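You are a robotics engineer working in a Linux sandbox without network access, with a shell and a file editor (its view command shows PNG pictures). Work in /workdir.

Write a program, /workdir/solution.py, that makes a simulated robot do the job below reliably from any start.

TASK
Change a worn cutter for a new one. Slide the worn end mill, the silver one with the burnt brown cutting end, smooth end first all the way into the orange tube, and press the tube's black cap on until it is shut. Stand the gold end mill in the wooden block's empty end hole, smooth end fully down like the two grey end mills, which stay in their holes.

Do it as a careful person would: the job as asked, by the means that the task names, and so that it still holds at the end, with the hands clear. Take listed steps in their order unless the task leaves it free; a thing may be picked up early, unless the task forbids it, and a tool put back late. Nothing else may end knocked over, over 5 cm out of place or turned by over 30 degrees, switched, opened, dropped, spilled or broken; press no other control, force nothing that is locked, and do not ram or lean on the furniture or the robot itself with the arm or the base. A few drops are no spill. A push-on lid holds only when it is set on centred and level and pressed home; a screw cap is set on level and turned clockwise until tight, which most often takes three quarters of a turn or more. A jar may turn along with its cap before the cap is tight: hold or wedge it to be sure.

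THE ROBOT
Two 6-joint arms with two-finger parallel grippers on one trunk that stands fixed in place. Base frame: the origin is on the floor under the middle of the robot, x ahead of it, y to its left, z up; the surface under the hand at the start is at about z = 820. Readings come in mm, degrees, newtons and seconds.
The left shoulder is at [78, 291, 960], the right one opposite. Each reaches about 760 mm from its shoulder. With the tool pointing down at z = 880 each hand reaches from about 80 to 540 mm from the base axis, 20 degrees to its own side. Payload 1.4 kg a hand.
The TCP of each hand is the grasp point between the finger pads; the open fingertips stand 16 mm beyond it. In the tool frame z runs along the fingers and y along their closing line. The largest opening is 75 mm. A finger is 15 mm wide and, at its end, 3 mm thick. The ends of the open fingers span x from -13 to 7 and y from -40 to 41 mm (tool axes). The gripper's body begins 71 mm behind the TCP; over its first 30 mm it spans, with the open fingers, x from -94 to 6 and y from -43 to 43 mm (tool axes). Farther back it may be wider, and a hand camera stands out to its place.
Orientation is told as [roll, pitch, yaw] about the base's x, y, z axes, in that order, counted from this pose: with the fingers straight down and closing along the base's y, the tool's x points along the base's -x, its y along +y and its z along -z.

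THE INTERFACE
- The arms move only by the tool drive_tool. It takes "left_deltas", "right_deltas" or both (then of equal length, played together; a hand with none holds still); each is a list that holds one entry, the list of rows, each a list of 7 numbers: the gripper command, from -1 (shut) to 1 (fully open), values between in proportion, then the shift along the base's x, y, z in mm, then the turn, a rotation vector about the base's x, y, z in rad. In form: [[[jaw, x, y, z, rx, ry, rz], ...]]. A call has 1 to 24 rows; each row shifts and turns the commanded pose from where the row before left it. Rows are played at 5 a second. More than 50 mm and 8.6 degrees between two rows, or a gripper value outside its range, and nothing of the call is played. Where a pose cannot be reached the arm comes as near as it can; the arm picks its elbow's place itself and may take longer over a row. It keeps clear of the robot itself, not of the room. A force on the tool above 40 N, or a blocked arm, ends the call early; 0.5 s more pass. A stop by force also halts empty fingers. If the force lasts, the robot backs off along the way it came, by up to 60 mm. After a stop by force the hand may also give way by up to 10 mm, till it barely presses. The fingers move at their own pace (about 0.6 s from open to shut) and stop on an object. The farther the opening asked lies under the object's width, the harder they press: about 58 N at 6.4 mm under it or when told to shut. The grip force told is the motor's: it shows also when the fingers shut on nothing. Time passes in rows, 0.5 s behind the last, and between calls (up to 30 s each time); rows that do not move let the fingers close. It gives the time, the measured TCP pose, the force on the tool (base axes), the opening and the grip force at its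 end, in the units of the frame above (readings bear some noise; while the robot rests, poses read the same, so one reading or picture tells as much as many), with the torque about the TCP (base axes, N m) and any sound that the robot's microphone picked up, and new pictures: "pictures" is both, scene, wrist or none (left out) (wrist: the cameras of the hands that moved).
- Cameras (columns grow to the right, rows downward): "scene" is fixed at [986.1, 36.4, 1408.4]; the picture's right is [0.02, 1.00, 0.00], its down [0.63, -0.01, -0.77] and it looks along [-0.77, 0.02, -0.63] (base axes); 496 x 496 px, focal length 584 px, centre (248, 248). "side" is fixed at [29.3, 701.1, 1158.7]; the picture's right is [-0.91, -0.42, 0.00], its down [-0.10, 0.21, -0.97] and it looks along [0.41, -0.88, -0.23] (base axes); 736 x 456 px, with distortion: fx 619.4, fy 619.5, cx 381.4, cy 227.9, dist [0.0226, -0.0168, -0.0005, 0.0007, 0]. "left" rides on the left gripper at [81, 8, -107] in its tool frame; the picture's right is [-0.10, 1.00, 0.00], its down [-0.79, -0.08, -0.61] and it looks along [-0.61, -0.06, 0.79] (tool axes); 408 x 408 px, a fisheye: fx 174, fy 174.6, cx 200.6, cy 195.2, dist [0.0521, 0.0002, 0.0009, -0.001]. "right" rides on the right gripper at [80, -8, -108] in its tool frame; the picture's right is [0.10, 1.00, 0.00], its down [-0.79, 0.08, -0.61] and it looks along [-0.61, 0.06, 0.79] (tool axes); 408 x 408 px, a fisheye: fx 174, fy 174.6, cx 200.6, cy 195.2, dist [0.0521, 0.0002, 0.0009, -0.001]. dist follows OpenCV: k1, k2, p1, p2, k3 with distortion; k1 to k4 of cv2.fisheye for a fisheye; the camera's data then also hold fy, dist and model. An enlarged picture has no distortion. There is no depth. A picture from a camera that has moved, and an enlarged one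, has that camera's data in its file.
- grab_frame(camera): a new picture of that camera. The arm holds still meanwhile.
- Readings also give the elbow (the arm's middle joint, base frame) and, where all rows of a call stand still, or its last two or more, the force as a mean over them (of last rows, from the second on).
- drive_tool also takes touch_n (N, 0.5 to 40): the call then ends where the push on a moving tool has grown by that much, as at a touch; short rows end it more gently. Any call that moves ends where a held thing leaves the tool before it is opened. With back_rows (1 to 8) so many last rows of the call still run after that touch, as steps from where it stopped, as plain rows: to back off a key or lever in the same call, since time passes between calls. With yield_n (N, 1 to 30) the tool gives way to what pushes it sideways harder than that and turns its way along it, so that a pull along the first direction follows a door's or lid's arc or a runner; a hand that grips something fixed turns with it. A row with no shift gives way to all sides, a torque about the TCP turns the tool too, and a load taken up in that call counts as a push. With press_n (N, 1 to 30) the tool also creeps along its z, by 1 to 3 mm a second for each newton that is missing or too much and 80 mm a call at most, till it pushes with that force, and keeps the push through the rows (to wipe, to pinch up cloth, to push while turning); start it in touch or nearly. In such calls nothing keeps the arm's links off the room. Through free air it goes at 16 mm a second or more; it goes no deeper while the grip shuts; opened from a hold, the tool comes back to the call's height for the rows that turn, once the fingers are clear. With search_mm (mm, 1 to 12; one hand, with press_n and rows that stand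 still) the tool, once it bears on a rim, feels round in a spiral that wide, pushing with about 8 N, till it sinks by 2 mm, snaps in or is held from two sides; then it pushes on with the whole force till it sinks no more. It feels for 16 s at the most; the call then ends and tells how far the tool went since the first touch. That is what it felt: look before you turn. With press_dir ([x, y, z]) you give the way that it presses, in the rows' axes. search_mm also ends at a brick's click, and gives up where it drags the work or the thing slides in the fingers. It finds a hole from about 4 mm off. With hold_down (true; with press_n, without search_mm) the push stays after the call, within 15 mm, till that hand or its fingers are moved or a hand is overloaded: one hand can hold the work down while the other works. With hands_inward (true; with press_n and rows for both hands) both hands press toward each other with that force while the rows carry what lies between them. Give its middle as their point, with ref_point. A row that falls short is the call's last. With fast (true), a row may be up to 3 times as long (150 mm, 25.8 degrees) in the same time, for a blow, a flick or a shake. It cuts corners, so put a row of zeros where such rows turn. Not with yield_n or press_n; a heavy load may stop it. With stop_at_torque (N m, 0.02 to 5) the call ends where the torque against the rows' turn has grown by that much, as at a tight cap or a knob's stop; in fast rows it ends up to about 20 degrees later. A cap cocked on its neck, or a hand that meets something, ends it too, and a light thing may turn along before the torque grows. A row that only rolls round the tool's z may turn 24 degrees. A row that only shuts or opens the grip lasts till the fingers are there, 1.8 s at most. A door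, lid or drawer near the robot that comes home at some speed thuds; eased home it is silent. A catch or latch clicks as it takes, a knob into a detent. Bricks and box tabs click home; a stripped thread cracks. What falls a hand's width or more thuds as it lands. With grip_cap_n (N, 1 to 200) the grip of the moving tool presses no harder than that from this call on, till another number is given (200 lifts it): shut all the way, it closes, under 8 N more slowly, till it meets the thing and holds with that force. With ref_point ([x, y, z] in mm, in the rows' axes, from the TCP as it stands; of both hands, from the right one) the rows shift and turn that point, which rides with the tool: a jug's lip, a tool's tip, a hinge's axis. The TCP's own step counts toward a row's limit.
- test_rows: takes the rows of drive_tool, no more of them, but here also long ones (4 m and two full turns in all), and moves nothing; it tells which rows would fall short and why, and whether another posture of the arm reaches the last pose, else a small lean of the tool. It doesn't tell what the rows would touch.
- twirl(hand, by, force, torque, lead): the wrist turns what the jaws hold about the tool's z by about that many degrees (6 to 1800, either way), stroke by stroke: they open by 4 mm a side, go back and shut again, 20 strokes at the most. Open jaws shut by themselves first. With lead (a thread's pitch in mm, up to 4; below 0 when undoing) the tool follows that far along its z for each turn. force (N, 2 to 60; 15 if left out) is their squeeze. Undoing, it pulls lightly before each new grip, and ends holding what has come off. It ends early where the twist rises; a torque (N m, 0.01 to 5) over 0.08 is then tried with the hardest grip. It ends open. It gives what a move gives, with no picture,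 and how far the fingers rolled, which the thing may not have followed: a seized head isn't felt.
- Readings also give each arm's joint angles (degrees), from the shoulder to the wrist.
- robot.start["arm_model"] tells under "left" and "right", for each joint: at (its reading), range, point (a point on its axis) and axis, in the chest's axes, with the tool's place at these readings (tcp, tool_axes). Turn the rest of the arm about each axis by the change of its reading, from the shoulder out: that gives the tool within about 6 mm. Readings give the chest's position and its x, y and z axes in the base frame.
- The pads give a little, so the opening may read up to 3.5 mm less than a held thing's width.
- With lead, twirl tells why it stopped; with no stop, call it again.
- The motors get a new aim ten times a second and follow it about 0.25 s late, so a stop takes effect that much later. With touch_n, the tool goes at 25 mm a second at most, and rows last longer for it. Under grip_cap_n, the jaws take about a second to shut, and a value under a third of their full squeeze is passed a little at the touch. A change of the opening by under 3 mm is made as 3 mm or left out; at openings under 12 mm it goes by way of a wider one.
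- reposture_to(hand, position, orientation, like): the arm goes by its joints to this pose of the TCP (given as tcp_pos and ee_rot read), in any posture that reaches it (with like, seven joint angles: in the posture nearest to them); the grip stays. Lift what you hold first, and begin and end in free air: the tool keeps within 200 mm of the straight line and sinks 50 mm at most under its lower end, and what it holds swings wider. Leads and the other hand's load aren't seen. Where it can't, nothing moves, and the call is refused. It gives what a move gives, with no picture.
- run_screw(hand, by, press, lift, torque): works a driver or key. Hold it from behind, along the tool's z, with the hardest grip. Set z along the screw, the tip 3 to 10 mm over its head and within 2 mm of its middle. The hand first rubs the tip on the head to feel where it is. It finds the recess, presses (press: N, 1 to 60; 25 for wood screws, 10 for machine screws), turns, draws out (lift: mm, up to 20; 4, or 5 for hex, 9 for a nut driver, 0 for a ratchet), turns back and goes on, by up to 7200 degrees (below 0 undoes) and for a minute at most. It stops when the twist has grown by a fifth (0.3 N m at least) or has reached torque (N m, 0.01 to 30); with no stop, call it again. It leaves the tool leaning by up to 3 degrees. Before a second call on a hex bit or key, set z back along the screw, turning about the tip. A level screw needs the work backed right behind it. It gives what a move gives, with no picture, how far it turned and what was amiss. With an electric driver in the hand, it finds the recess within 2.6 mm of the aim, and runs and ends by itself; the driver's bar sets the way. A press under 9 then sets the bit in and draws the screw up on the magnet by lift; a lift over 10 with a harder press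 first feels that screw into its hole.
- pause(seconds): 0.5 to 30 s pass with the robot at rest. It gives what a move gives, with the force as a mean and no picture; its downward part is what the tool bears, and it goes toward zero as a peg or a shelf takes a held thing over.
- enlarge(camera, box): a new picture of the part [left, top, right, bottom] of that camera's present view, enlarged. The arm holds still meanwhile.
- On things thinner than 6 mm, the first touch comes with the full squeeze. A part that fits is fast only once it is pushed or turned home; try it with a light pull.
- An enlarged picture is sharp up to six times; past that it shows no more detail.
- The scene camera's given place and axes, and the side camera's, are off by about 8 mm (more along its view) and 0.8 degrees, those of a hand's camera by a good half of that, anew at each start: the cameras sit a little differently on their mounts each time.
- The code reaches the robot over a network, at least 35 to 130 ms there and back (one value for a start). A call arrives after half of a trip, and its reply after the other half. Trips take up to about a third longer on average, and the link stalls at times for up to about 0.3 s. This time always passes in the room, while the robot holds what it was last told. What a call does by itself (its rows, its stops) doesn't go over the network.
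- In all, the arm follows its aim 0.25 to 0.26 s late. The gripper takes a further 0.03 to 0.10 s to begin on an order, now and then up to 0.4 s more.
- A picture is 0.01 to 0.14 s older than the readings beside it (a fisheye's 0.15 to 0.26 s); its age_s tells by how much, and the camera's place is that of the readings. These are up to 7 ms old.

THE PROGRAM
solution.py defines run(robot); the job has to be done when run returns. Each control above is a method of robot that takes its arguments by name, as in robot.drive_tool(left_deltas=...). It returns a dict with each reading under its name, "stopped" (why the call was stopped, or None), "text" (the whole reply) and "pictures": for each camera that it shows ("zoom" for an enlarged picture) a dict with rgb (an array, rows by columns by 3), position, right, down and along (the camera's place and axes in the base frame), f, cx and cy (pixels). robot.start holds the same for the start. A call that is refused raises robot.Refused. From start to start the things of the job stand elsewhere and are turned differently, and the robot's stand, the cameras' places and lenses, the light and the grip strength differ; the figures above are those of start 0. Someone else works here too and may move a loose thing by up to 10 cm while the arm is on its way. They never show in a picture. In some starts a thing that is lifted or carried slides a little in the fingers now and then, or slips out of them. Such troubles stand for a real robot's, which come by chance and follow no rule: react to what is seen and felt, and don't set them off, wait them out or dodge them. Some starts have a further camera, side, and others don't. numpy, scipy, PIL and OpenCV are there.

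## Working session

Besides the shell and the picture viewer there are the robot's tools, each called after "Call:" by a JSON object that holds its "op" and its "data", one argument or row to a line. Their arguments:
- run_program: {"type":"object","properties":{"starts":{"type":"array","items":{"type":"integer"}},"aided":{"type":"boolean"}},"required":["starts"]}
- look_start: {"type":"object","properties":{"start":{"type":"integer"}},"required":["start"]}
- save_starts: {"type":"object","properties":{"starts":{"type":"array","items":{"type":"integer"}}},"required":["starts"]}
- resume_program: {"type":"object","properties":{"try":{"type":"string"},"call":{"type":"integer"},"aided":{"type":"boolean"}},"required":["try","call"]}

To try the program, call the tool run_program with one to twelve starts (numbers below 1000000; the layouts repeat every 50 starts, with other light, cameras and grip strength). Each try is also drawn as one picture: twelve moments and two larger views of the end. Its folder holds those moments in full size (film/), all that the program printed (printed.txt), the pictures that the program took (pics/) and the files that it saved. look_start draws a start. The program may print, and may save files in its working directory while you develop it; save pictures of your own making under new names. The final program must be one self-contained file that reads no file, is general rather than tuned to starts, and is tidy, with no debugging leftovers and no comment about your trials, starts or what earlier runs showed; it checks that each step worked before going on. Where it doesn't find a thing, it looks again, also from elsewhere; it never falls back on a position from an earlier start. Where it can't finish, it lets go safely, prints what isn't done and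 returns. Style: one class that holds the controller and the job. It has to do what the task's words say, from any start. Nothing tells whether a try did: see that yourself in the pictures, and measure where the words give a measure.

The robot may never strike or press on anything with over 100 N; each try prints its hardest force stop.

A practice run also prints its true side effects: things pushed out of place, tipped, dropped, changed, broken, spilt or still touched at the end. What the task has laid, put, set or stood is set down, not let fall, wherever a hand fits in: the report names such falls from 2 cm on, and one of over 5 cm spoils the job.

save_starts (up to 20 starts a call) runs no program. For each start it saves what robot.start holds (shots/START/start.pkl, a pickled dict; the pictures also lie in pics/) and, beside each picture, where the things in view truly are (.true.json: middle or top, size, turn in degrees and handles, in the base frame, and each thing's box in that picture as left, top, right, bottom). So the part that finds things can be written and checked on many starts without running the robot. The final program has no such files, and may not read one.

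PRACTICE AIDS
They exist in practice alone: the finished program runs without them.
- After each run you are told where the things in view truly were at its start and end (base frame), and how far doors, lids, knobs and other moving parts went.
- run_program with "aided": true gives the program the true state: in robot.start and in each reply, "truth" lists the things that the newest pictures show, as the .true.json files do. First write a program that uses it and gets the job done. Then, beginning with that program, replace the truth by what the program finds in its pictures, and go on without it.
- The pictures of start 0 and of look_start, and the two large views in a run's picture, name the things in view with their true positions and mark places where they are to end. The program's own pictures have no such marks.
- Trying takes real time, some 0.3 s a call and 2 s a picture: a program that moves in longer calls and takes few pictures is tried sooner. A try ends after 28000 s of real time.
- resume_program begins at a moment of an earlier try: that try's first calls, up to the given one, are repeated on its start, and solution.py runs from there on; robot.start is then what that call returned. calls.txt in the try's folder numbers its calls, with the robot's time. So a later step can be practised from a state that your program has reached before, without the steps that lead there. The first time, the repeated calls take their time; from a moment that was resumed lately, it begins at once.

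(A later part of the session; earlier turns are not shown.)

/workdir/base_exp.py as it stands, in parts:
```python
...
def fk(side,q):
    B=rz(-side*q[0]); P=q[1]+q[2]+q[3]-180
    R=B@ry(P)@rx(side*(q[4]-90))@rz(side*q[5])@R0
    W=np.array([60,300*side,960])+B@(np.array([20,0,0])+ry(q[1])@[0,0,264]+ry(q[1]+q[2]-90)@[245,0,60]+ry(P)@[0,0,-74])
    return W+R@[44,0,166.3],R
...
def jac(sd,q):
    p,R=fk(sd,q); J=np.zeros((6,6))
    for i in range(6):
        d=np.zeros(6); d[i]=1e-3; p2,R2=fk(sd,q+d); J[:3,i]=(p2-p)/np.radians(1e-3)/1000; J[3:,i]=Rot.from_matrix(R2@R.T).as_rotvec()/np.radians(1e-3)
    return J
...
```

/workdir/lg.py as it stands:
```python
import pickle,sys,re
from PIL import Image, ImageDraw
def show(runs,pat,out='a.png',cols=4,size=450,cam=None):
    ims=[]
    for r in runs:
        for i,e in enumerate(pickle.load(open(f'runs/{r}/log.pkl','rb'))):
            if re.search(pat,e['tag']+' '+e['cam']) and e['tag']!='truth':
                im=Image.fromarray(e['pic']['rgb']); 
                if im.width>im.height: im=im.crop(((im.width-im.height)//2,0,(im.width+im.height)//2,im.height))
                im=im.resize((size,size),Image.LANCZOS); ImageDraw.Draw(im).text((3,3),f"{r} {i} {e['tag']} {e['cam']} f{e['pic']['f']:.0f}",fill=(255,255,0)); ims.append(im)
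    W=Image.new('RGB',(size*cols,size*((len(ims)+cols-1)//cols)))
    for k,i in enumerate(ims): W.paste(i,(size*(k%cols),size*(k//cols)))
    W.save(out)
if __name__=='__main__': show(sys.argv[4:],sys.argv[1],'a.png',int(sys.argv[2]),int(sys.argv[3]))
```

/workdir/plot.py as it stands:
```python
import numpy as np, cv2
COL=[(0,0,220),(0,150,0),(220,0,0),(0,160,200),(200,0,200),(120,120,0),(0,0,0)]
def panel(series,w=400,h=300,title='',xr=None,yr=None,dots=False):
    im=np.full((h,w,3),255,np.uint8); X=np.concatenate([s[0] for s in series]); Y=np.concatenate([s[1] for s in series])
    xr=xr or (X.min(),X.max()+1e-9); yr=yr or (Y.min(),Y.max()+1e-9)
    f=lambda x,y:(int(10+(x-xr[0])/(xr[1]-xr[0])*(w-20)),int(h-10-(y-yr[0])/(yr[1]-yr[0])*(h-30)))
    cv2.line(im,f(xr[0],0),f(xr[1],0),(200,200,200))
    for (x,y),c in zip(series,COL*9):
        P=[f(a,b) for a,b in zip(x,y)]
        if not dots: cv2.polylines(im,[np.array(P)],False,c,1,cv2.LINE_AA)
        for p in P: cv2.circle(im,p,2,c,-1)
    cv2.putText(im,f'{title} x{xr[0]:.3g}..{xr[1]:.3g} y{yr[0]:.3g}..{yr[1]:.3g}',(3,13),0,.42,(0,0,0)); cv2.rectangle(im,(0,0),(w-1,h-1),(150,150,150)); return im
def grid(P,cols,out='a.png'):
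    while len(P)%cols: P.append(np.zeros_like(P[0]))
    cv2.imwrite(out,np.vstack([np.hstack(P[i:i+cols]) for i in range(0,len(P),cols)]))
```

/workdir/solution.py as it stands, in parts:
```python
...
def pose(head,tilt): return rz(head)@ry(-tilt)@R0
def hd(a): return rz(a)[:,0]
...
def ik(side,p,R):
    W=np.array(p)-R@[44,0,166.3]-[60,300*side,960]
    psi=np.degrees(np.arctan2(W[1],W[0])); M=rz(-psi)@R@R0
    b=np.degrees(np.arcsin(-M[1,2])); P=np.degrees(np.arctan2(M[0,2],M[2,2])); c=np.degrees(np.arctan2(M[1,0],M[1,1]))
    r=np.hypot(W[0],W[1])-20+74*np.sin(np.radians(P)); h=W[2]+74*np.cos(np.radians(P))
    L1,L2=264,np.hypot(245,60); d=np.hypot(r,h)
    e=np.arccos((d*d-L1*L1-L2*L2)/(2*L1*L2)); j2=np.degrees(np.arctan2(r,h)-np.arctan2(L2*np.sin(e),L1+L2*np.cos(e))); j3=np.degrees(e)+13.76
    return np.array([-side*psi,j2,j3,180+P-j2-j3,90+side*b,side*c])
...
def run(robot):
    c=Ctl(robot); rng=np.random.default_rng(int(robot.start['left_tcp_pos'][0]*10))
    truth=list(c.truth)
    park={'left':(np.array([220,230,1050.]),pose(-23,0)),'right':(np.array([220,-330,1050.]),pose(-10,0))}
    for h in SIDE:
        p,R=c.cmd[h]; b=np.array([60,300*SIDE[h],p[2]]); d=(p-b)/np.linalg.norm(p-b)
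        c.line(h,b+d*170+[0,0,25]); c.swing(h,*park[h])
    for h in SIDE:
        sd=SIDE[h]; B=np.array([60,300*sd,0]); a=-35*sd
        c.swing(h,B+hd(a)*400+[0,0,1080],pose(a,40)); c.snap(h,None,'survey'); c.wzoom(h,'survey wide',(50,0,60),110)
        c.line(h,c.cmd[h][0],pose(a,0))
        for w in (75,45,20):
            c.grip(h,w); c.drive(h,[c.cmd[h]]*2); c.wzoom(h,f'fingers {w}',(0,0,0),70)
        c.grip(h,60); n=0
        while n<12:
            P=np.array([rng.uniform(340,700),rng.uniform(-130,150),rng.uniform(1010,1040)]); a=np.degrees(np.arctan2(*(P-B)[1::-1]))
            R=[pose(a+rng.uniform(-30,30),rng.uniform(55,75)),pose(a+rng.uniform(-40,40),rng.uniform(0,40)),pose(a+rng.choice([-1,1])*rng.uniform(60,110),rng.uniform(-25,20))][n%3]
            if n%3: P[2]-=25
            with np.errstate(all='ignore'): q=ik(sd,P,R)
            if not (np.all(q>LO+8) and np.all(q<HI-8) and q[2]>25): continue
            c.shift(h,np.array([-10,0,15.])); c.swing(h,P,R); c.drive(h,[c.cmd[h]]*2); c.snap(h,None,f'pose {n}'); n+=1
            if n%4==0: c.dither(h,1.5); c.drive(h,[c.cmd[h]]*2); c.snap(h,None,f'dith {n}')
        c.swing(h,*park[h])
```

```bash
cd /workdir && rm -rf runs/016_* && sed -i 's/B+hd(a)\*400+\[0,0,1080\]/B+hd(a)*330+[0,0,1040]/; s/c.shift(h,np.array(\[-10,0,15.\])); c.swing(h,P,R)/c.swing(h,P,R)/' solution.py && python - <<'E'
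exec(open('solution.py').read())
print(ik(1,np.array([60,300,0])+hd(-35)*330+[0,0,1040],pose(-35,0)),ik(1,[220,230,1050],pose(-23,0)))
E
```

```text
[35.  26.  58.5 95.5 90.   0. ] [23.5 -9.5 97.2 92.3 90.   0.5]
```

Call:
{"op": "run_program", "data": {
  "starts": [28],
  "aided": true
}}

```text
start 28: the program crashed; ended at 32 s after 31 calls; force stops 0; side effects: none; picture: runs/017_start28/film.png
truly, at the start (base frame, mm): worn 12 mm end mill middle [344.0, 50.0, 826.0], turned -90.0 degrees; tube top [442.0, -104.0, 824.0], turned -84.0 degrees; end mill tube middle [442.0, -104.0, 866.0], turned -84.0 degrees; 12 mm end mill middle [459.0, 100.0, 826.0], turned -90.0 degrees; fourth block hole top [620.0, 13.0, 828.0], turned -90.0 degrees; tool holder middle [362.0, 453.0, 1087.0], turned -90.0 degrees; tube cap middle [360.0, -40.0, 829.0], turned -90.0 degrees; tool holder middle [449.0, 461.0, 1082.0], turned -90.0 degrees; tool holder middle [554.0, 467.0, 1090.0], turned -90.0 degrees; collet middle [626.0, -190.0, 844.0], turned -90.0 degrees; collet middle [626.0, -242.0, 844.0], turned -90.0 degrees; collet middle [626.0, -294.0, 844.0], turned -90.0 degrees; collet tray middle [650.0, -240.0, 829.0], turned -88.0 degrees; 12 mm end mill middle [620.0, 51.0, 869.0], turned -50.0 degrees; collet middle [676.0, -190.0, 844.0], turned -90.0 degrees; end mill block middle [620.0, 70.0, 838.0], turned -90.0 degrees
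truly, at the end (base frame, mm): worn 12 mm end mill middle [344.0, 50.0, 826.0], turned -90.0 degrees; tube top [442.0, -104.0, 824.0], turned -84.0 degrees; end mill tube middle [442.0, -104.0, 866.0], turned -84.0 degrees; 12 mm end mill middle [459.0, 100.0, 826.0], turned -90.0 degrees; fourth block hole top [620.0, 13.0, 828.0], turned -90.0 degrees; tube cap middle [360.0, -40.0, 829.0], turned -90.0 degrees; 12 mm end mill middle [620.0, 127.0, 869.0], turned -90.0 degrees; 12 mm end mill middle [620.0, 51.0, 869.0], turned -50.0 degrees; end mill block middle [620.0, 70.0, 838.0], turned -90.0 degrees; collet nut middle [620.0, 270.0, 927.0], turned -90.0 degrees; collet chuck middle [620.0, 270.0, 882.0], turned -90.0 degrees; tool holder middle [362.0, 453.0, 1087.0], turned -90.0 degrees; tool holder middle [449.0, 461.0, 1082.0], turned -90.0 degrees; taper wiper middle [750.0, 210.0, 873.0], turned -90.0 degrees; collet middle [626.0, -190.0, 844.0], turned -90.0 degrees; bench scale tare button middle [764.0, 10.0, 839.0], slid to -0.0 (shut 0.0, open 2.0)
truly, parts that move: bench scale tare button slides from 0 (shut) to 2 (open) mm: -0 at the start, -0 to -0 on the way, -0 at the end
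Traceback (most recent call last):
  File "solution.py", line 139, in run
    if n%4==0: c.dither(h,1.5); c.drive(h,[c.cmd[h]]*2); c.snap(h,None,f'dith {n}')
               ~~~~~~~~^^^^^^^
  File "solution.py", line 74, in dither
    sd=SIDE[h]; q0=ik(sd,*s.cmd[h]); s.drive(h,[fk(sd,q0+x*amp) for x in (1,-1,.8,-.7,.6,-.5,.4,-.3,.2,-.1,0)])
                                     ~~~~~~~^^^^^^^^^^^^^^^^^^^^^^^^^^^^^^^^^^^^^^^^^^^^^^^^^^^^^^^^^^^^^^^^^^^
  File "solution.py", line 34, in drive
    s.r=s.robot.drive_tool(**{h+'_deltas':[rows]},**kw); s.cmd[h]=(p0,R_); s.truth=s.r.get('truth',s.truth)
        ~~~~~~~~~~~~~~~~~~^^^^^^^^^^^^^^^^^^^^^^^^^^^^^
Refused: row 2 steps farther than a row can; nothing moved
```

```bash
cd /workdir && rm -rf runs/017_* && sed -i 's/c.dither(h,1.5)/c.dither(h,1.)/; s/pose(-23,0)/pose(-23,15)/; s/pose(-10,0)/pose(-10,15)/; s/c.cmd\[h\]\[0\],pose(a,0))/c.cmd[h][0],pose(a,12))/' solution.py
```

```text
(no output)
```

Call:
{"op": "run_program", "data": {
  "starts": [28],
  "aided": true
}}

```text
start 28: the program ran to its end; ended at 154 s after 124 calls; force stops 0; side effects: none; picture: runs/018_start28/film.png
truly, at the start (base frame, mm): worn 12 mm end mill middle [344.0, 50.0, 826.0], turned -90.0 degrees; tube top [442.0, -104.0, 824.0], turned -84.0 degrees; end mill tube middle [442.0, -104.0, 866.0], turned -84.0 degrees; 12 mm end mill middle [459.0, 100.0, 826.0], turned -90.0 degrees; fourth block hole top [620.0, 13.0, 828.0], turned -90.0 degrees; tool holder middle [362.0, 453.0, 1087.0], turned -90.0 degrees; tube cap middle [360.0, -40.0, 829.0], turned -90.0 degrees; tool holder middle [449.0, 461.0, 1082.0], turned -90.0 degrees; tool holder middle [554.0, 467.0, 1090.0], turned -90.0 degrees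; collet middle [626.0, -190.0, 844.0], turned -90.0 degrees; collet middle [626.0, -242.0, 844.0], turned -90.0 degrees; collet middle [626.0, -294.0, 844.0], turned -90.0 degrees; collet tray middle [650.0, -240.0, 829.0], turned -88.0 degrees; 12 mm end mill middle [620.0, 51.0, 869.0], turned -50.0 degrees; collet middle [676.0, -190.0, 844.0], turned -90.0 degrees; end mill block middle [620.0, 70.0, 838.0], turned -90.0 degrees
truly, at the end (base frame, mm): worn 12 mm end mill middle [344.0, 50.0, 826.0], turned -90.0 degrees; tube top [442.0, -104.0, 824.0], turned -84.0 degrees; end mill tube middle [442.0, -104.0, 866.0], turned -84.0 degrees; 12 mm end mill middle [459.0, 100.0, 826.0], turned -90.0 degrees; fourth block hole top [620.0, 13.0, 828.0], turned -90.0 degrees; tool holder middle [362.0, 453.0, 1087.0], turned -90.0 degrees; tool holder middle [449.0, 461.0, 1082.0], turned -90.0 degrees; tube cap middle [360.0, -40.0, 829.0], turned -90.0 degrees; tool holder middle [554.0, 467.0, 1090.0], turned -90.0 degrees; collet nut middle [620.0, 270.0, 927.0], turned -90.0 degrees; collet chuck middle [620.0, 270.0, 882.0], turned -90.0 degrees; collet middle [626.0, -294.0, 844.0], turned -90.0 degrees; collet middle [626.0, -242.0, 844.0], turned -90.0 degrees; 12 mm end mill middle [620.0, 127.0, 869.0], turned -90.0 degrees; collet middle [626.0, -190.0, 844.0], turned -90.0 degrees
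truly, parts that move: bench scale tare button slides from 0 (shut) to 2 (open) mm: -0 at the start, -0 to -0 on the way, -0 at the end
```

Call:
{"op": "run_program", "data": {
  "starts": [0,4,13,25],
  "aided": true
}}

```text
start 0: the program ran to its end; ended at 144 s after 124 calls; force stops 0; side effects: none; picture: runs/019_start0/film.png
truly, at the start (base frame, mm): worn 12 mm end mill middle [344.0, 100.0, 826.0], turned -90.0 degrees; tube top [487.0, 61.0, 824.0], turned -115.0 degrees; end mill tube middle [487.0, 61.0, 866.0], turned -115.0 degrees; 12 mm end mill middle [459.0, 150.0, 826.0], turned -90.0 degrees; fourth block hole top [620.0, 63.0, 828.0], turned -90.0 degrees; tube cap middle [360.0, 10.0, 829.0], turned -90.0 degrees; tool holder middle [362.0, 503.0, 1087.0], turned -90.0 degrees; 12 mm end mill middle [620.0, 177.0, 869.0], turned -90.0 degrees; 12 mm end mill middle [620.0, 101.0, 869.0], turned -50.0 degrees; collet nut middle [620.0, 320.0, 927.0], turned -90.0 degrees; tool holder middle [449.0, 511.0, 1082.0], turned -90.0 degrees; end mill block middle [620.0, 120.0, 838.0], turned -90.0 degrees; collet chuck middle [620.0, 320.0, 882.0], turned -90.0 degrees; collet middle [626.0, -140.0, 844.0], turned -90.0 degrees; collet middle [626.0, -192.0, 844.0], turned -90.0 degrees; tool holder middle [554.0, 517.0, 1090.0], turned -90.0 degrees
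truly, at the end (base frame, mm): worn 12 mm end mill middle [344.0, 100.0, 826.0], turned -90.0 degrees; tube top [487.0, 61.0, 824.0], turned -115.0 degrees; end mill tube middle [487.0, 61.0, 866.0], turned -115.0 degrees; 12 mm end mill middle [459.0, 150.0, 826.0], turned -90.0 degrees; fourth block hole top [620.0, 63.0, 828.0], turned -90.0 degrees; tool holder middle [362.0, 503.0, 1087.0], turned -90.0 degrees; tube cap middle [360.0, 10.0, 829.0], turned -90.0 degrees; collet middle [626.0, -244.0, 844.0], turned -90.0 degrees; tool holder middle [449.0, 511.0, 1082.0], turned -90.0 degrees; collet middle [626.0, -192.0, 844.0], turned -90.0 degrees; measure button middle [625.0, -485.0, 901.0], slid to -0.0 (shut 0.0, open 4.0); collet middle [626.0, -140.0, 844.0], turned -90.0 degrees; collet tray middle [650.0, -190.0, 829.0], turned -88.0 degrees; collet nut middle [620.0, 320.0, 927.0], turned -90.0 degrees; runout button middle [625.0, -540.0, 901.0], slid to -0.0 (shut 0.0, open 4.0); 12 mm end mill middle [620.0, 177.0, 869.0], turned -90.0 degrees
truly, parts that move: bench scale tare button slides from 0 (shut) to 2 (open) mm: -0 at the start, -0 to -0 on the way, -0 at the end; measure button slides from 0 (shut) to 4 (open) mm: -0 at the start, -0 to -0 on the way, -0 at the end; runout button slides from 0 (shut) to 4 (open) mm: -0 at the start, -0 to -0 on the way, -0 at the end

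start 4: the program ran to its end; ended at 154 s after 124 calls; force stops 0; side effects: none; picture: runs/019_start4/film.png
truly, at the start (base frame, mm): worn 12 mm end mill middle [444.0, 50.0, 826.0], turned -90.0 degrees; tube top [472.0, -153.0, 824.0], turned -133.0 degrees; end mill tube middle [472.0, -153.0, 866.0], turned -133.0 degrees; 12 mm end mill middle [559.0, 100.0, 826.0], turned -90.0 degrees; fourth block hole top [720.0, 13.0, 828.0], turned -90.0 degrees; tool holder middle [462.0, 453.0, 1087.0], turned -90.0 degrees; tube cap middle [460.0, -40.0, 829.0], turned -90.0 degrees; tool holder middle [549.0, 461.0, 1082.0], turned -90.0 degrees; tool holder middle [654.0, 467.0, 1090.0], turned -90.0 degrees
truly, at the end (base frame, mm): worn 12 mm end mill middle [444.0, 50.0, 826.0], turned -90.0 degrees; tube top [472.0, -153.0, 824.0], turned -133.0 degrees; end mill tube middle [472.0, -153.0, 866.0], turned -133.0 degrees; 12 mm end mill middle [559.0, 100.0, 826.0], turned -90.0 degrees; fourth block hole top [720.0, 13.0, 828.0], turned -90.0 degrees; tool holder middle [462.0, 453.0, 1087.0], turned -90.0 degrees; tube cap middle [460.0, -40.0, 829.0], turned -90.0 degrees; tool holder middle [549.0, 461.0, 1082.0], turned -90.0 degrees
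truly, parts that move: bench scale tare button slides from 0 (shut) to 2 (open) mm: -0 at the start, -0 to -0 on the way, -0 at the end

start 13: the program ran to its end; ended at 151 s after 124 calls; force stops 0; side effects: none; picture: runs/019_start13/film.png
truly, at the start (base frame, mm): worn 12 mm end mill middle [394.0, 50.0, 826.0], turned -90.0 degrees; tube top [419.0, 8.0, 824.0], turned 25.0 degrees; end mill tube middle [419.0, 8.0, 866.0], turned 25.0 degrees; 12 mm end mill middle [509.0, 100.0, 826.0], turned -90.0 degrees; fourth block hole top [670.0, 13.0, 828.0], turned -90.0 degrees; tube cap middle [410.0, -40.0, 829.0], turned -90.0 degrees; tool holder middle [412.0, 453.0, 1087.0], turned -90.0 degrees; tool holder middle [499.0, 461.0, 1082.0], turned -90.0 degrees; collet nut middle [670.0, 270.0, 927.0], turned -90.0 degrees; 12 mm end mill middle [670.0, 127.0, 869.0], turned -90.0 degrees; collet chuck middle [670.0, 270.0, 882.0], turned -90.0 degrees; 12 mm end mill middle [670.0, 51.0, 869.0], turned -50.0 degrees; tool holder middle [604.0, 467.0, 1090.0], turned -90.0 degrees; end mill block middle [670.0, 70.0, 838.0], turned -90.0 degrees
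truly, at the end (base frame, mm): worn 12 mm end mill middle [394.0, 50.0, 826.0], turned -90.0 degrees; tube top [419.0, 8.0, 824.0], turned 25.0 degrees; end mill tube middle [419.0, 8.0, 866.0], turned 25.0 degrees; 12 mm end mill middle [509.0, 100.0, 826.0], turned -90.0 degrees; fourth block hole top [670.0, 13.0, 828.0], turned -90.0 degrees; tool holder middle [412.0, 453.0, 1087.0], turned -90.0 degrees; tube cap middle [410.0, -40.0, 829.0], turned -90.0 degrees; tool holder middle [499.0, 461.0, 1082.0], turned -90.0 degrees; collet nut middle [670.0, 270.0, 927.0], turned -90.0 degrees; 12 mm end mill middle [670.0, 127.0, 869.0], turned -90.0 degrees; collet middle [676.0, -294.0, 844.0], turned -90.0 degrees; 12 mm end mill middle [670.0, 51.0, 869.0], turned -50.0 degrees; collet chuck middle [670.0, 270.0, 882.0], turned -90.0 degrees; collet middle [676.0, -242.0, 844.0], turned -90.0 degrees; tool holder middle [604.0, 467.0, 1090.0], turned -90.0 degrees; end mill block middle [670.0, 70.0, 838.0], turned -90.0 degrees
truly, parts that move: bench scale tare button slides from 0 (shut) to 2 (open) mm: -0 at the start, -0 to -0 on the way, -0 at the end

start 25: the program crashed; ended at 117 s after 91 calls; force stops 0; side effects: none; picture: runs/019_start25/film.png
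truly, at the start (base frame, mm): worn 12 mm end mill middle [394.0, 100.0, 826.0], turned -90.0 degrees; tube top [380.0, 66.0, 824.0], turned -86.0 degrees; end mill tube middle [380.0, 66.0, 866.0], turned -86.0 degrees; 12 mm end mill middle [509.0, 150.0, 826.0], turned -90.0 degrees; fourth block hole top [670.0, 63.0, 828.0], turned -90.0 degrees; tube cap middle [410.0, 10.0, 829.0], turned -90.0 degrees; tool holder middle [412.0, 503.0, 1087.0], turned -90.0 degrees; tool holder middle [499.0, 511.0, 1082.0], turned -90.0 degrees; 12 mm end mill middle [670.0, 177.0, 869.0], turned -90.0 degrees; collet nut middle [670.0, 320.0, 927.0], turned -90.0 degrees; 12 mm end mill middle [670.0, 101.0, 869.0], turned -50.0 degrees; end mill block middle [670.0, 120.0, 838.0], turned -90.0 degrees; collet chuck middle [670.0, 320.0, 882.0], turned -90.0 degrees
truly, at the end (base frame, mm): worn 12 mm end mill middle [394.0, 100.0, 826.0], turned -90.0 degrees; tube top [380.0, 66.0, 824.0], turned -86.0 degrees; end mill tube middle [380.0, 66.0, 866.0], turned -86.0 degrees; 12 mm end mill middle [509.0, 150.0, 826.0], turned -90.0 degrees; fourth block hole top [670.0, 63.0, 828.0], turned -90.0 degrees; 12 mm end mill middle [670.0, 101.0, 869.0], turned -50.0 degrees; end mill block middle [670.0, 120.0, 838.0], turned -90.0 degrees; collet middle [676.0, -140.0, 844.0], turned -90.0 degrees; 12 mm end mill middle [670.0, 177.0, 869.0], turned -90.0 degrees; tube cap middle [410.0, 10.0, 829.0], turned -90.0 degrees; collet middle [726.0, -140.0, 844.0], turned -90.0 degrees; collet middle [676.0, -192.0, 844.0], turned -90.0 degrees; bench scale tare button middle [814.0, 60.0, 839.0], slid to -0.0 (shut 0.0, open 2.0); collet tray middle [700.0, -190.0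, 829.0], turned -88.0 degrees; collet middle [676.0, -244.0, 844.0], turned -90.0 degrees; collet nut middle [670.0, 320.0, 927.0], turned -90.0 degrees
truly, parts that move: bench scale tare button slides from 0 (shut) to 2 (open) mm: -0 at the start, -0 to -0 on the way, -0 at the end
Traceback (most recent call last):
  File "solution.py", line 139, in run
    if n%4==0: c.dither(h,1.); c.drive(h,[c.cmd[h]]*2); c.snap(h,None,f'dith {n}')
               ~~~~~~~~^^^^^^
  File "solution.py", line 74, in dither
    sd=SIDE[h]; q0=ik(sd,*s.cmd[h]); s.drive(h,[fk(sd,q0+x*amp) for x in (1,-1,.8,-.7,.6,-.5,.4,-.3,.2,-.1,0)])
                                     ~~~~~~~^^^^^^^^^^^^^^^^^^^^^^^^^^^^^^^^^^^^^^^^^^^^^^^^^^^^^^^^^^^^^^^^^^^
  File "solution.py", line 34, in drive
    s.r=s.robot.drive_tool(**{h+'_deltas':[rows]},**kw); s.cmd[h]=(p0,R_); s.truth=s.r.get('truth',s.truth)
        ~~~~~~~~~~~~~~~~~~^^^^^^^^^^^^^^^^^^^^^^^^^^^^^
Refused: row 2 steps farther than a row can; nothing moved
```

```bash
cd /workdir && python lg.py '^(survey|fingers 75|fingers 45).*left' 4 400 018_start28 019_start4 019_start13
```

```text
(no output)
```

View /workdir/a.png

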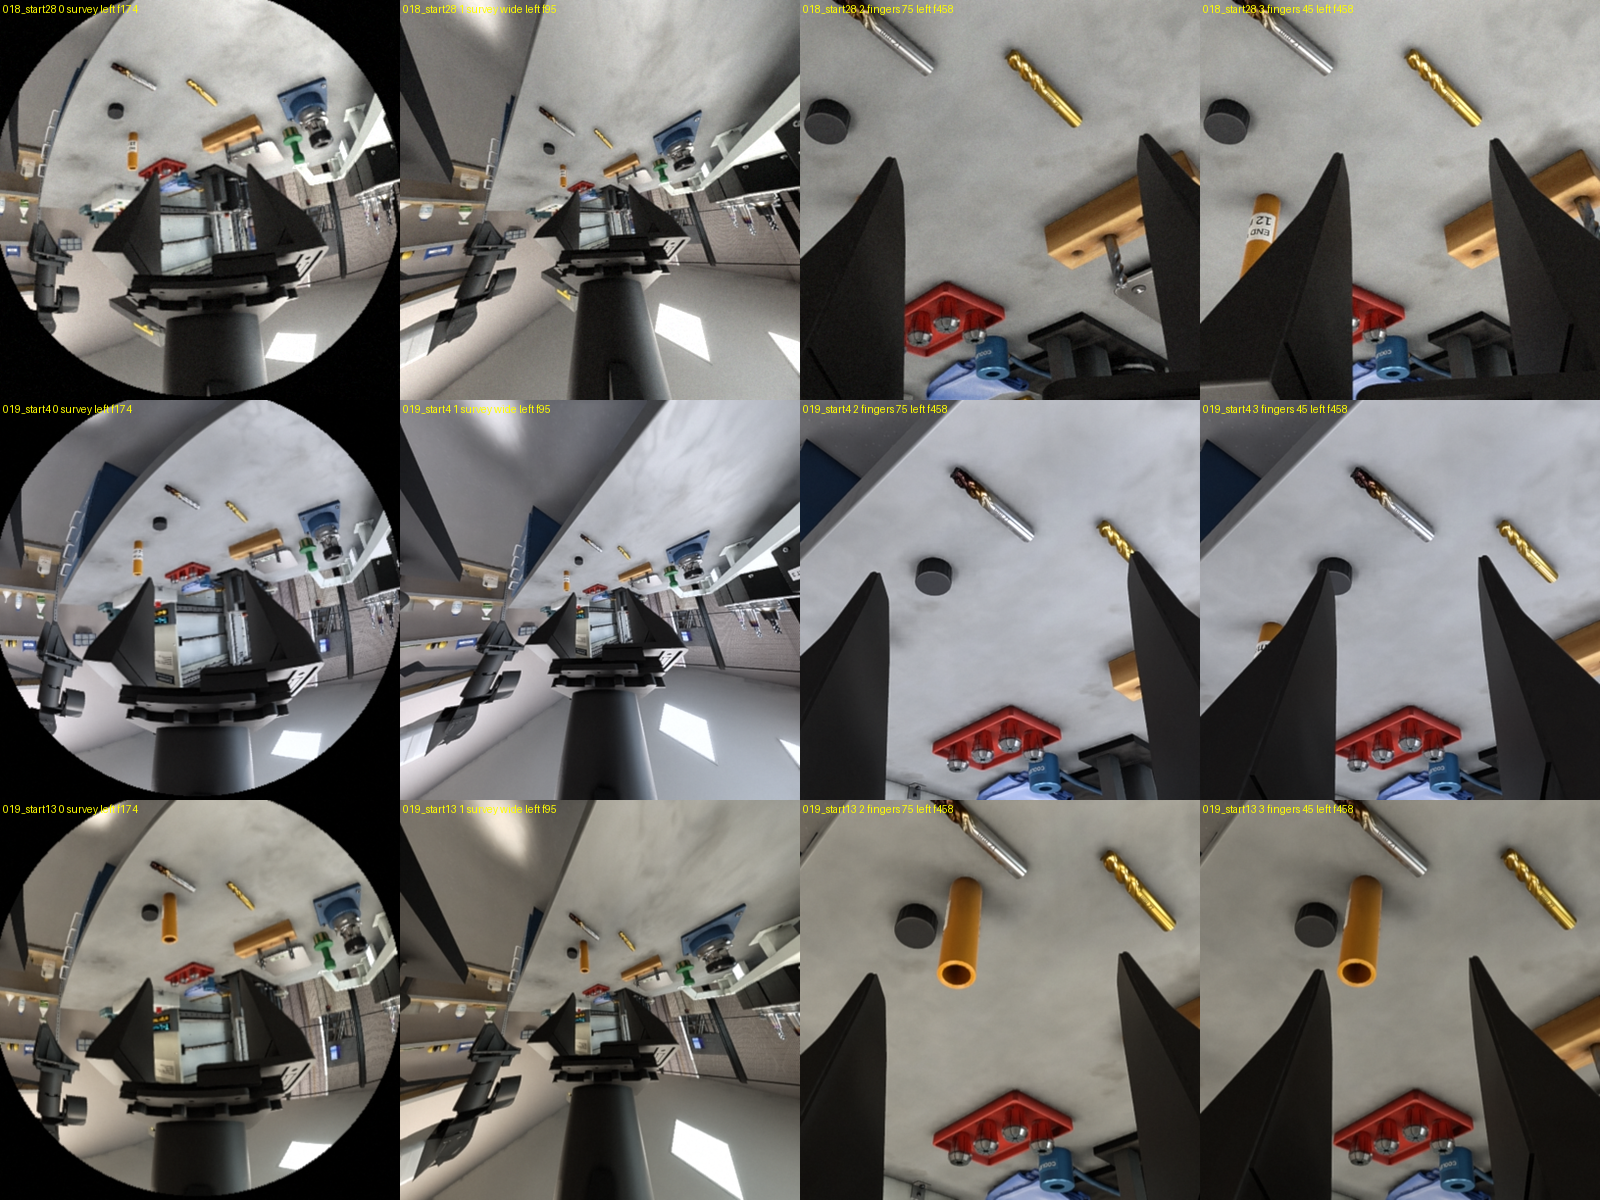

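```bash
cd /workdir && mkdir -p src && cat > src/geo.py <<'E'
import itertools
from types import SimpleNamespace

import cv2
import numpy as np
from scipy.spatial.transform import Rotation

SIDE = {'left': 1, 'right': -1}
UP = np.array([0.0, 0.0, 1.0])
DOWN_POSE = np.diag([-1.0, 1.0, -1.0])
TABLE = 820.0


def unit(v):
    return v / (np.linalg.norm(v, axis=-1, keepdims=True) + 1e-12)


def turn(axis, degrees):
    """Rotation about the x, y or z axis (0, 1, 2)."""
    c, s = np.cos(np.radians(degrees)), np.sin(np.radians(degrees))
    i, j = (axis + 1) % 3, (axis + 2) % 3
    R = np.eye(3)
    R[i, i], R[i, j], R[j, i], R[j, j] = c, -s, s, c
    return R


def spin(rotation_vector):
    return Rotation.from_rotvec(rotation_vector).as_matrix()


def bearing(v):
    return np.degrees(np.arctan2(v[1], v[0]))


def toward(degrees):
    return turn(2, degrees)[:, 0]


def leaning(heading, tilt):
    """Tool axes with the fingers tilted from straight down toward a heading, the camera behind them."""
    return turn(2, heading) @ turn(1, -tilt) @ DOWN_POSE


def root(hand):
    return np.array([60.0, 300.0 * SIDE[hand], 960.0])


def chain(hand, q):
    """TCP, tool axes, and a point and the direction of each joint's axis."""
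    s = SIDE[hand]
    swivel = turn(2, -s * q[0])
    pitch = swivel @ turn(1, q[1] + q[2] + q[3] - 180)
    R = pitch @ turn(0, s * (q[4] - 90)) @ turn(2, s * q[5]) @ DOWN_POSE
    shoulder = root(hand) + 20 * swivel[:, 0]
    elbow = shoulder + swivel @ turn(1, q[1]) @ [0, 0, 264]
    wrist = elbow + swivel @ turn(1, q[1] + q[2] - 90) @ [245, 0, 60]
    centre = wrist - 74 * pitch[:, 2]
    across = swivel[:, 1]
    points = np.array([root(hand), shoulder, elbow, wrist, centre, centre])
    axes = np.array([-s * UP, across, across, across, s * pitch[:, 0], -s * R[:, 2]])
    return centre + R @ [44, 0, 166.3], R, points, axes


def forward(hand, q):
    return chain(hand, q)[:2]


def inverse(hand, p, R):
    """Joint angles for a tool pose; out of reach, the elbow's angle falls below its range."""
    s = SIDE[hand]
    centre = p - R @ [44, 0, 166.3] - root(hand)
    swivel = bearing(centre)
    M = turn(2, -swivel) @ R @ DOWN_POSE
    pitch = np.arctan2(M[0, 2], M[2, 2])
    out, high = np.hypot(*centre[:2]) - 20 + 74 * np.sin(pitch), centre[2] + 74 * np.cos(pitch)
    upper, fore = 264, np.hypot(245, 60)
    bend = np.arccos(np.clip((out ** 2 + high ** 2 - upper ** 2 - fore ** 2) / (2 * upper * fore), -1, 1))
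    j2 = np.degrees(np.arctan2(out, high) - np.arctan2(fore * np.sin(bend), upper + fore * np.cos(bend)))
    j3 = np.degrees(bend) + 13.76
    return np.array([-s * swivel, j2, j3, 180 + np.degrees(pitch) - j2 - j3,
                     90 - s * np.degrees(np.arcsin(np.clip(M[1, 2], -1, 1))),
                     s * np.degrees(np.arctan2(M[1, 0], M[1, 1]))])


def jacobian(hand, q, point):
    """How a point that rides on the tool moves, in mm for a degree of each joint (3 by 6)."""
    _, _, points, axes = chain(hand, q)
    return np.radians(np.cross(axes, point - points)).T


def project(picture, X):
    """Pixels of points given in the camera's axes."""
    x, y, z = np.moveaxis(X, -1, 0)
    if 'dist' in picture:
        r = np.hypot(x, y) + 1e-9
        angle = np.arctan2(r, z)
        scale = angle * np.polyval([*picture['dist'][::-1], 1], angle ** 2) / r
    else:
        scale = 1 / np.maximum(z, 1e-3)
    return np.stack([picture['cx'] + picture['f'] * x * scale,
                     picture['cy'] + picture.get('fy', picture['f']) * y * scale], -1)


def sample(image, uv):
    grid = np.clip(uv, -9, 9999).astype(np.float32).reshape(len(uv), -1, 2)
    values = cv2.remap(image, grid, None, cv2.INTER_LINEAR, borderMode=cv2.BORDER_REPLICATE)
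    return values.reshape(uv.shape[:-1] + image.shape[2:])
E
cat > dev.py <<'E'
import pickle,glob,json,re
exec(open('/workdir/src/geo.py').read())
np.set_printoptions(precision=2,suppress=True,linewidth=200)
def load(r): return pickle.load(open(f'/workdir/runs/{r}/log.pkl','rb'))
def mount_of(e):
    p,R=e['pose'][e['cam']]; c=e['pic']; return R.T@(np.array(c['position'])-p),R.T@np.array([c['right'],c['down'],c['along']]).T
def tile(ims,cols,size,out='a.png'):
    ims=[cv2.resize(i,(size,size),interpolation=cv2.INTER_AREA if i.shape[0]>size else cv2.INTER_CUBIC) for i in ims]
    while len(ims)%cols: ims.append(np.zeros_like(ims[0]))
    cv2.imwrite(out,np.vstack([np.hstack(ims[i:i+cols]) for i in range(0,len(ims),cols)])[...,::-1])
E
python - <<'E'
exec(open('dev.py').read())
import base_exp as B
q=np.array([20,30,70,40,80,25.])
for h in SIDE:
    p,R=forward(h,q); p2,R2=B.fk(SIDE[h],q); print(np.abs(p-p2).max(),np.abs(R-R2).max(),inverse(h,p,R), np.abs(jacobian(h,q,p)-B.jac(SIDE[h],q)[:3]*1000*np.pi/180).max(), np.abs(chain(h,q)[3].T-B.jac(SIDE[h],q)[3:]).max())
# finger silhouettes: back-project to the plane of the inner face
for r in('019_start13','019_start0','018_start28','019_start4'):
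  L=load(r)
  for h in SIDE:
    T=[]
    for e in L:
        if e['cam']==h and e['tag'].startswith('fingers'):
            g=e['pic']['rgb'].max(2).astype(np.float32); m=(cv2.GaussianBlur(g,(0,0),.6)<.5*np.median(g[:150])+12).astype(np.uint8)
            m=cv2.morphologyEx(m,cv2.MORPH_OPEN,np.ones((3,3))); n,lab=cv2.connectedComponents(m); m=np.isin(lab,[l for l in set(lab[300]) if l])
            c,A=mount_of(e); w=e['width'][h]; mid=int(project(e['pic'],A.T@([0,0,16]-c))[0]); tips=[]
            for a,b in((0,mid),(mid,408)):
                ys,xs=np.nonzero(m[:,a:b]); k=ys<=ys.min()+2; tips.append(A@[(xs[k].mean()+a-e['pic']['cx'])/e['pic']['f'],(ys.min()-.5-e['pic']['cy'])/e['pic']['f'],1])
            T.append((w,tips))
    # tips at (x,y0-+(w/2+t),z)
    from scipy.optimize import least_squares
    f=lambda x:np.concatenate([unit(np.array([x[0],x[1]+s*(w/2+x[3]),x[2]])-c)-unit(t) for w,tp in T for s,t in zip((-1,1),tp)])*150
    o=least_squares(f,[5,0,16,1],loss='cauchy',f_scale=.3); print(r,h,o.x,np.abs(o.fun).round(1).max(),[w for w,_ in T])
print(mount_of(L[0]))
E
```

```text
2.842170943040401e-14 0.0 [20. 30. 70. 40. 80. 25.] 7.252554391490307e-05 3.7050362777790724e-12
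2.842170943040401e-14 0.0 [20. 30. 70. 40. 80. 25.] 7.252554391490307e-05 3.7050362777790724e-12
019_start13 left [ 8.3 -1.4 11.3  1.7] 0.7 [74.9, 44.9, 19.9]
019_start13 right [ 3.8  1.  21.6  1.7] 4.1 [74.9, 44.9, 19.9]
019_start0 left [12.6  4.2 19.4  1.7] 0.2 [75.0, 44.9, 20.0]
019_start0 right [13.4  9.6 11.7  9.2] 13.0 [75.0, 44.9, 20.0]
018_start28 left [11.1  5.2 14.2  1.6] 0.4 [75.0, 45.0, 20.0]
018_start28 right [ 5.7 -1.9  8.7  1.6] 18.8 [75.0, 45.0, 20.0]
019_start4 left [10.   0.8  6.9  1.4] 10.1 [75.0, 45.0, 19.9]
019_start4 right [ 8.3  2.4 16.4  2. ] 0.5 [75.0, 45.0, 19.9]
(array([  80. ,    7.6, -107. ]), array([[-0.1, -0.8, -0.6],
       [ 1. , -0.1, -0.1],
       [ 0. , -0.6,  0.8]]))
```

```bash
cd /workdir && python - <<'E'
exec(open('dev.py').read())
from plot import *
S1=[];S2=[]
for r,h,tip in(('019_start13','left',[8.3,-1.4,11.3]),('019_start0','left',[12.6,4.2,19.4]),('018_start28','left',[11.1,5.2,14.2]),('019_start4','right',[8.3,2.4,16.4])):
    for e in load(r):
        if e['cam']==h and e['tag'] in('fingers 75','fingers 45'):
            g=e['pic']['rgb'].max(2).astype(np.float32); m=(cv2.GaussianBlur(g,(0,0),.6)<.5*np.median(g[:150])+12).astype(np.uint8)
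            m=cv2.morphologyEx(m,cv2.MORPH_OPEN,np.ones((3,3))); n,lab=cv2.connectedComponents(m); m=np.isin(lab,[l for l in set(lab[300]) if l])
            c,A=mount_of(e); c=c-(np.array(tip)-[7,0,16]); w=e['width'][h]; mid=int(project(e['pic'],A.T@([0,0,16]-c))[0]); P=e['pic']
            ray=lambda u,v:A@[(u-P['cx'])/P['f'],(v-P['cy'])/P['f'],1]
            for s,(a,b) in zip((-1,1),((0,mid),(mid,408))):
                I=[];O=[]
                for v in range(100,310,3):
                    xs=np.nonzero(m[v,a:b])[0]+a
                    if len(xs)<3: continue
                    ui,uo=(xs.max()+.5,xs.min()-.5) if s<0 else (xs.min()-.5,xs.max()+.5)
                    d=ray(ui,v); X=c+d*(s*w/2-c[1])/d[1]; I.append(X[[2,0]])
                    if 1<uo<406: d=ray(uo,v); X=c+d*(7-c[0])/d[0]; O.append([X[2],abs(X[1])-w/2])
                if w>70: S1.append(np.array(I).T)
                S2.append(np.array(O).T)
grid([panel(S1,800,700,'inner x vs z',(-60,20),(-60,20),True),panel(S2,800,700,'thickness vs z',(-60,20),(0,20),True)],2)
S=np.concatenate(S2,1); print([(z,np.median(S[1][np.abs(S[0]-z)<1.5]).round(1)) for z in range(14,-45,-4)])
E
```

```text
[(14, np.float64(3.1)), (10, np.float64(3.7)), (6, np.float64(4.5)), (2, np.float64(5.2)), (-2, np.float64(5.9)), (-6, np.float64(6.7)), (-10, np.float64(7.5)), (-14, np.float64(8.9)), (-18, np.float64(10.7)), (-22, np.float64(12.0)), (-26, np.float64(13.4)), (-30, np.float64(15.2)), (-34, np.float64(16.7)), (-38, np.float64(18.1)), (-42, np.float64(20.4))]
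```

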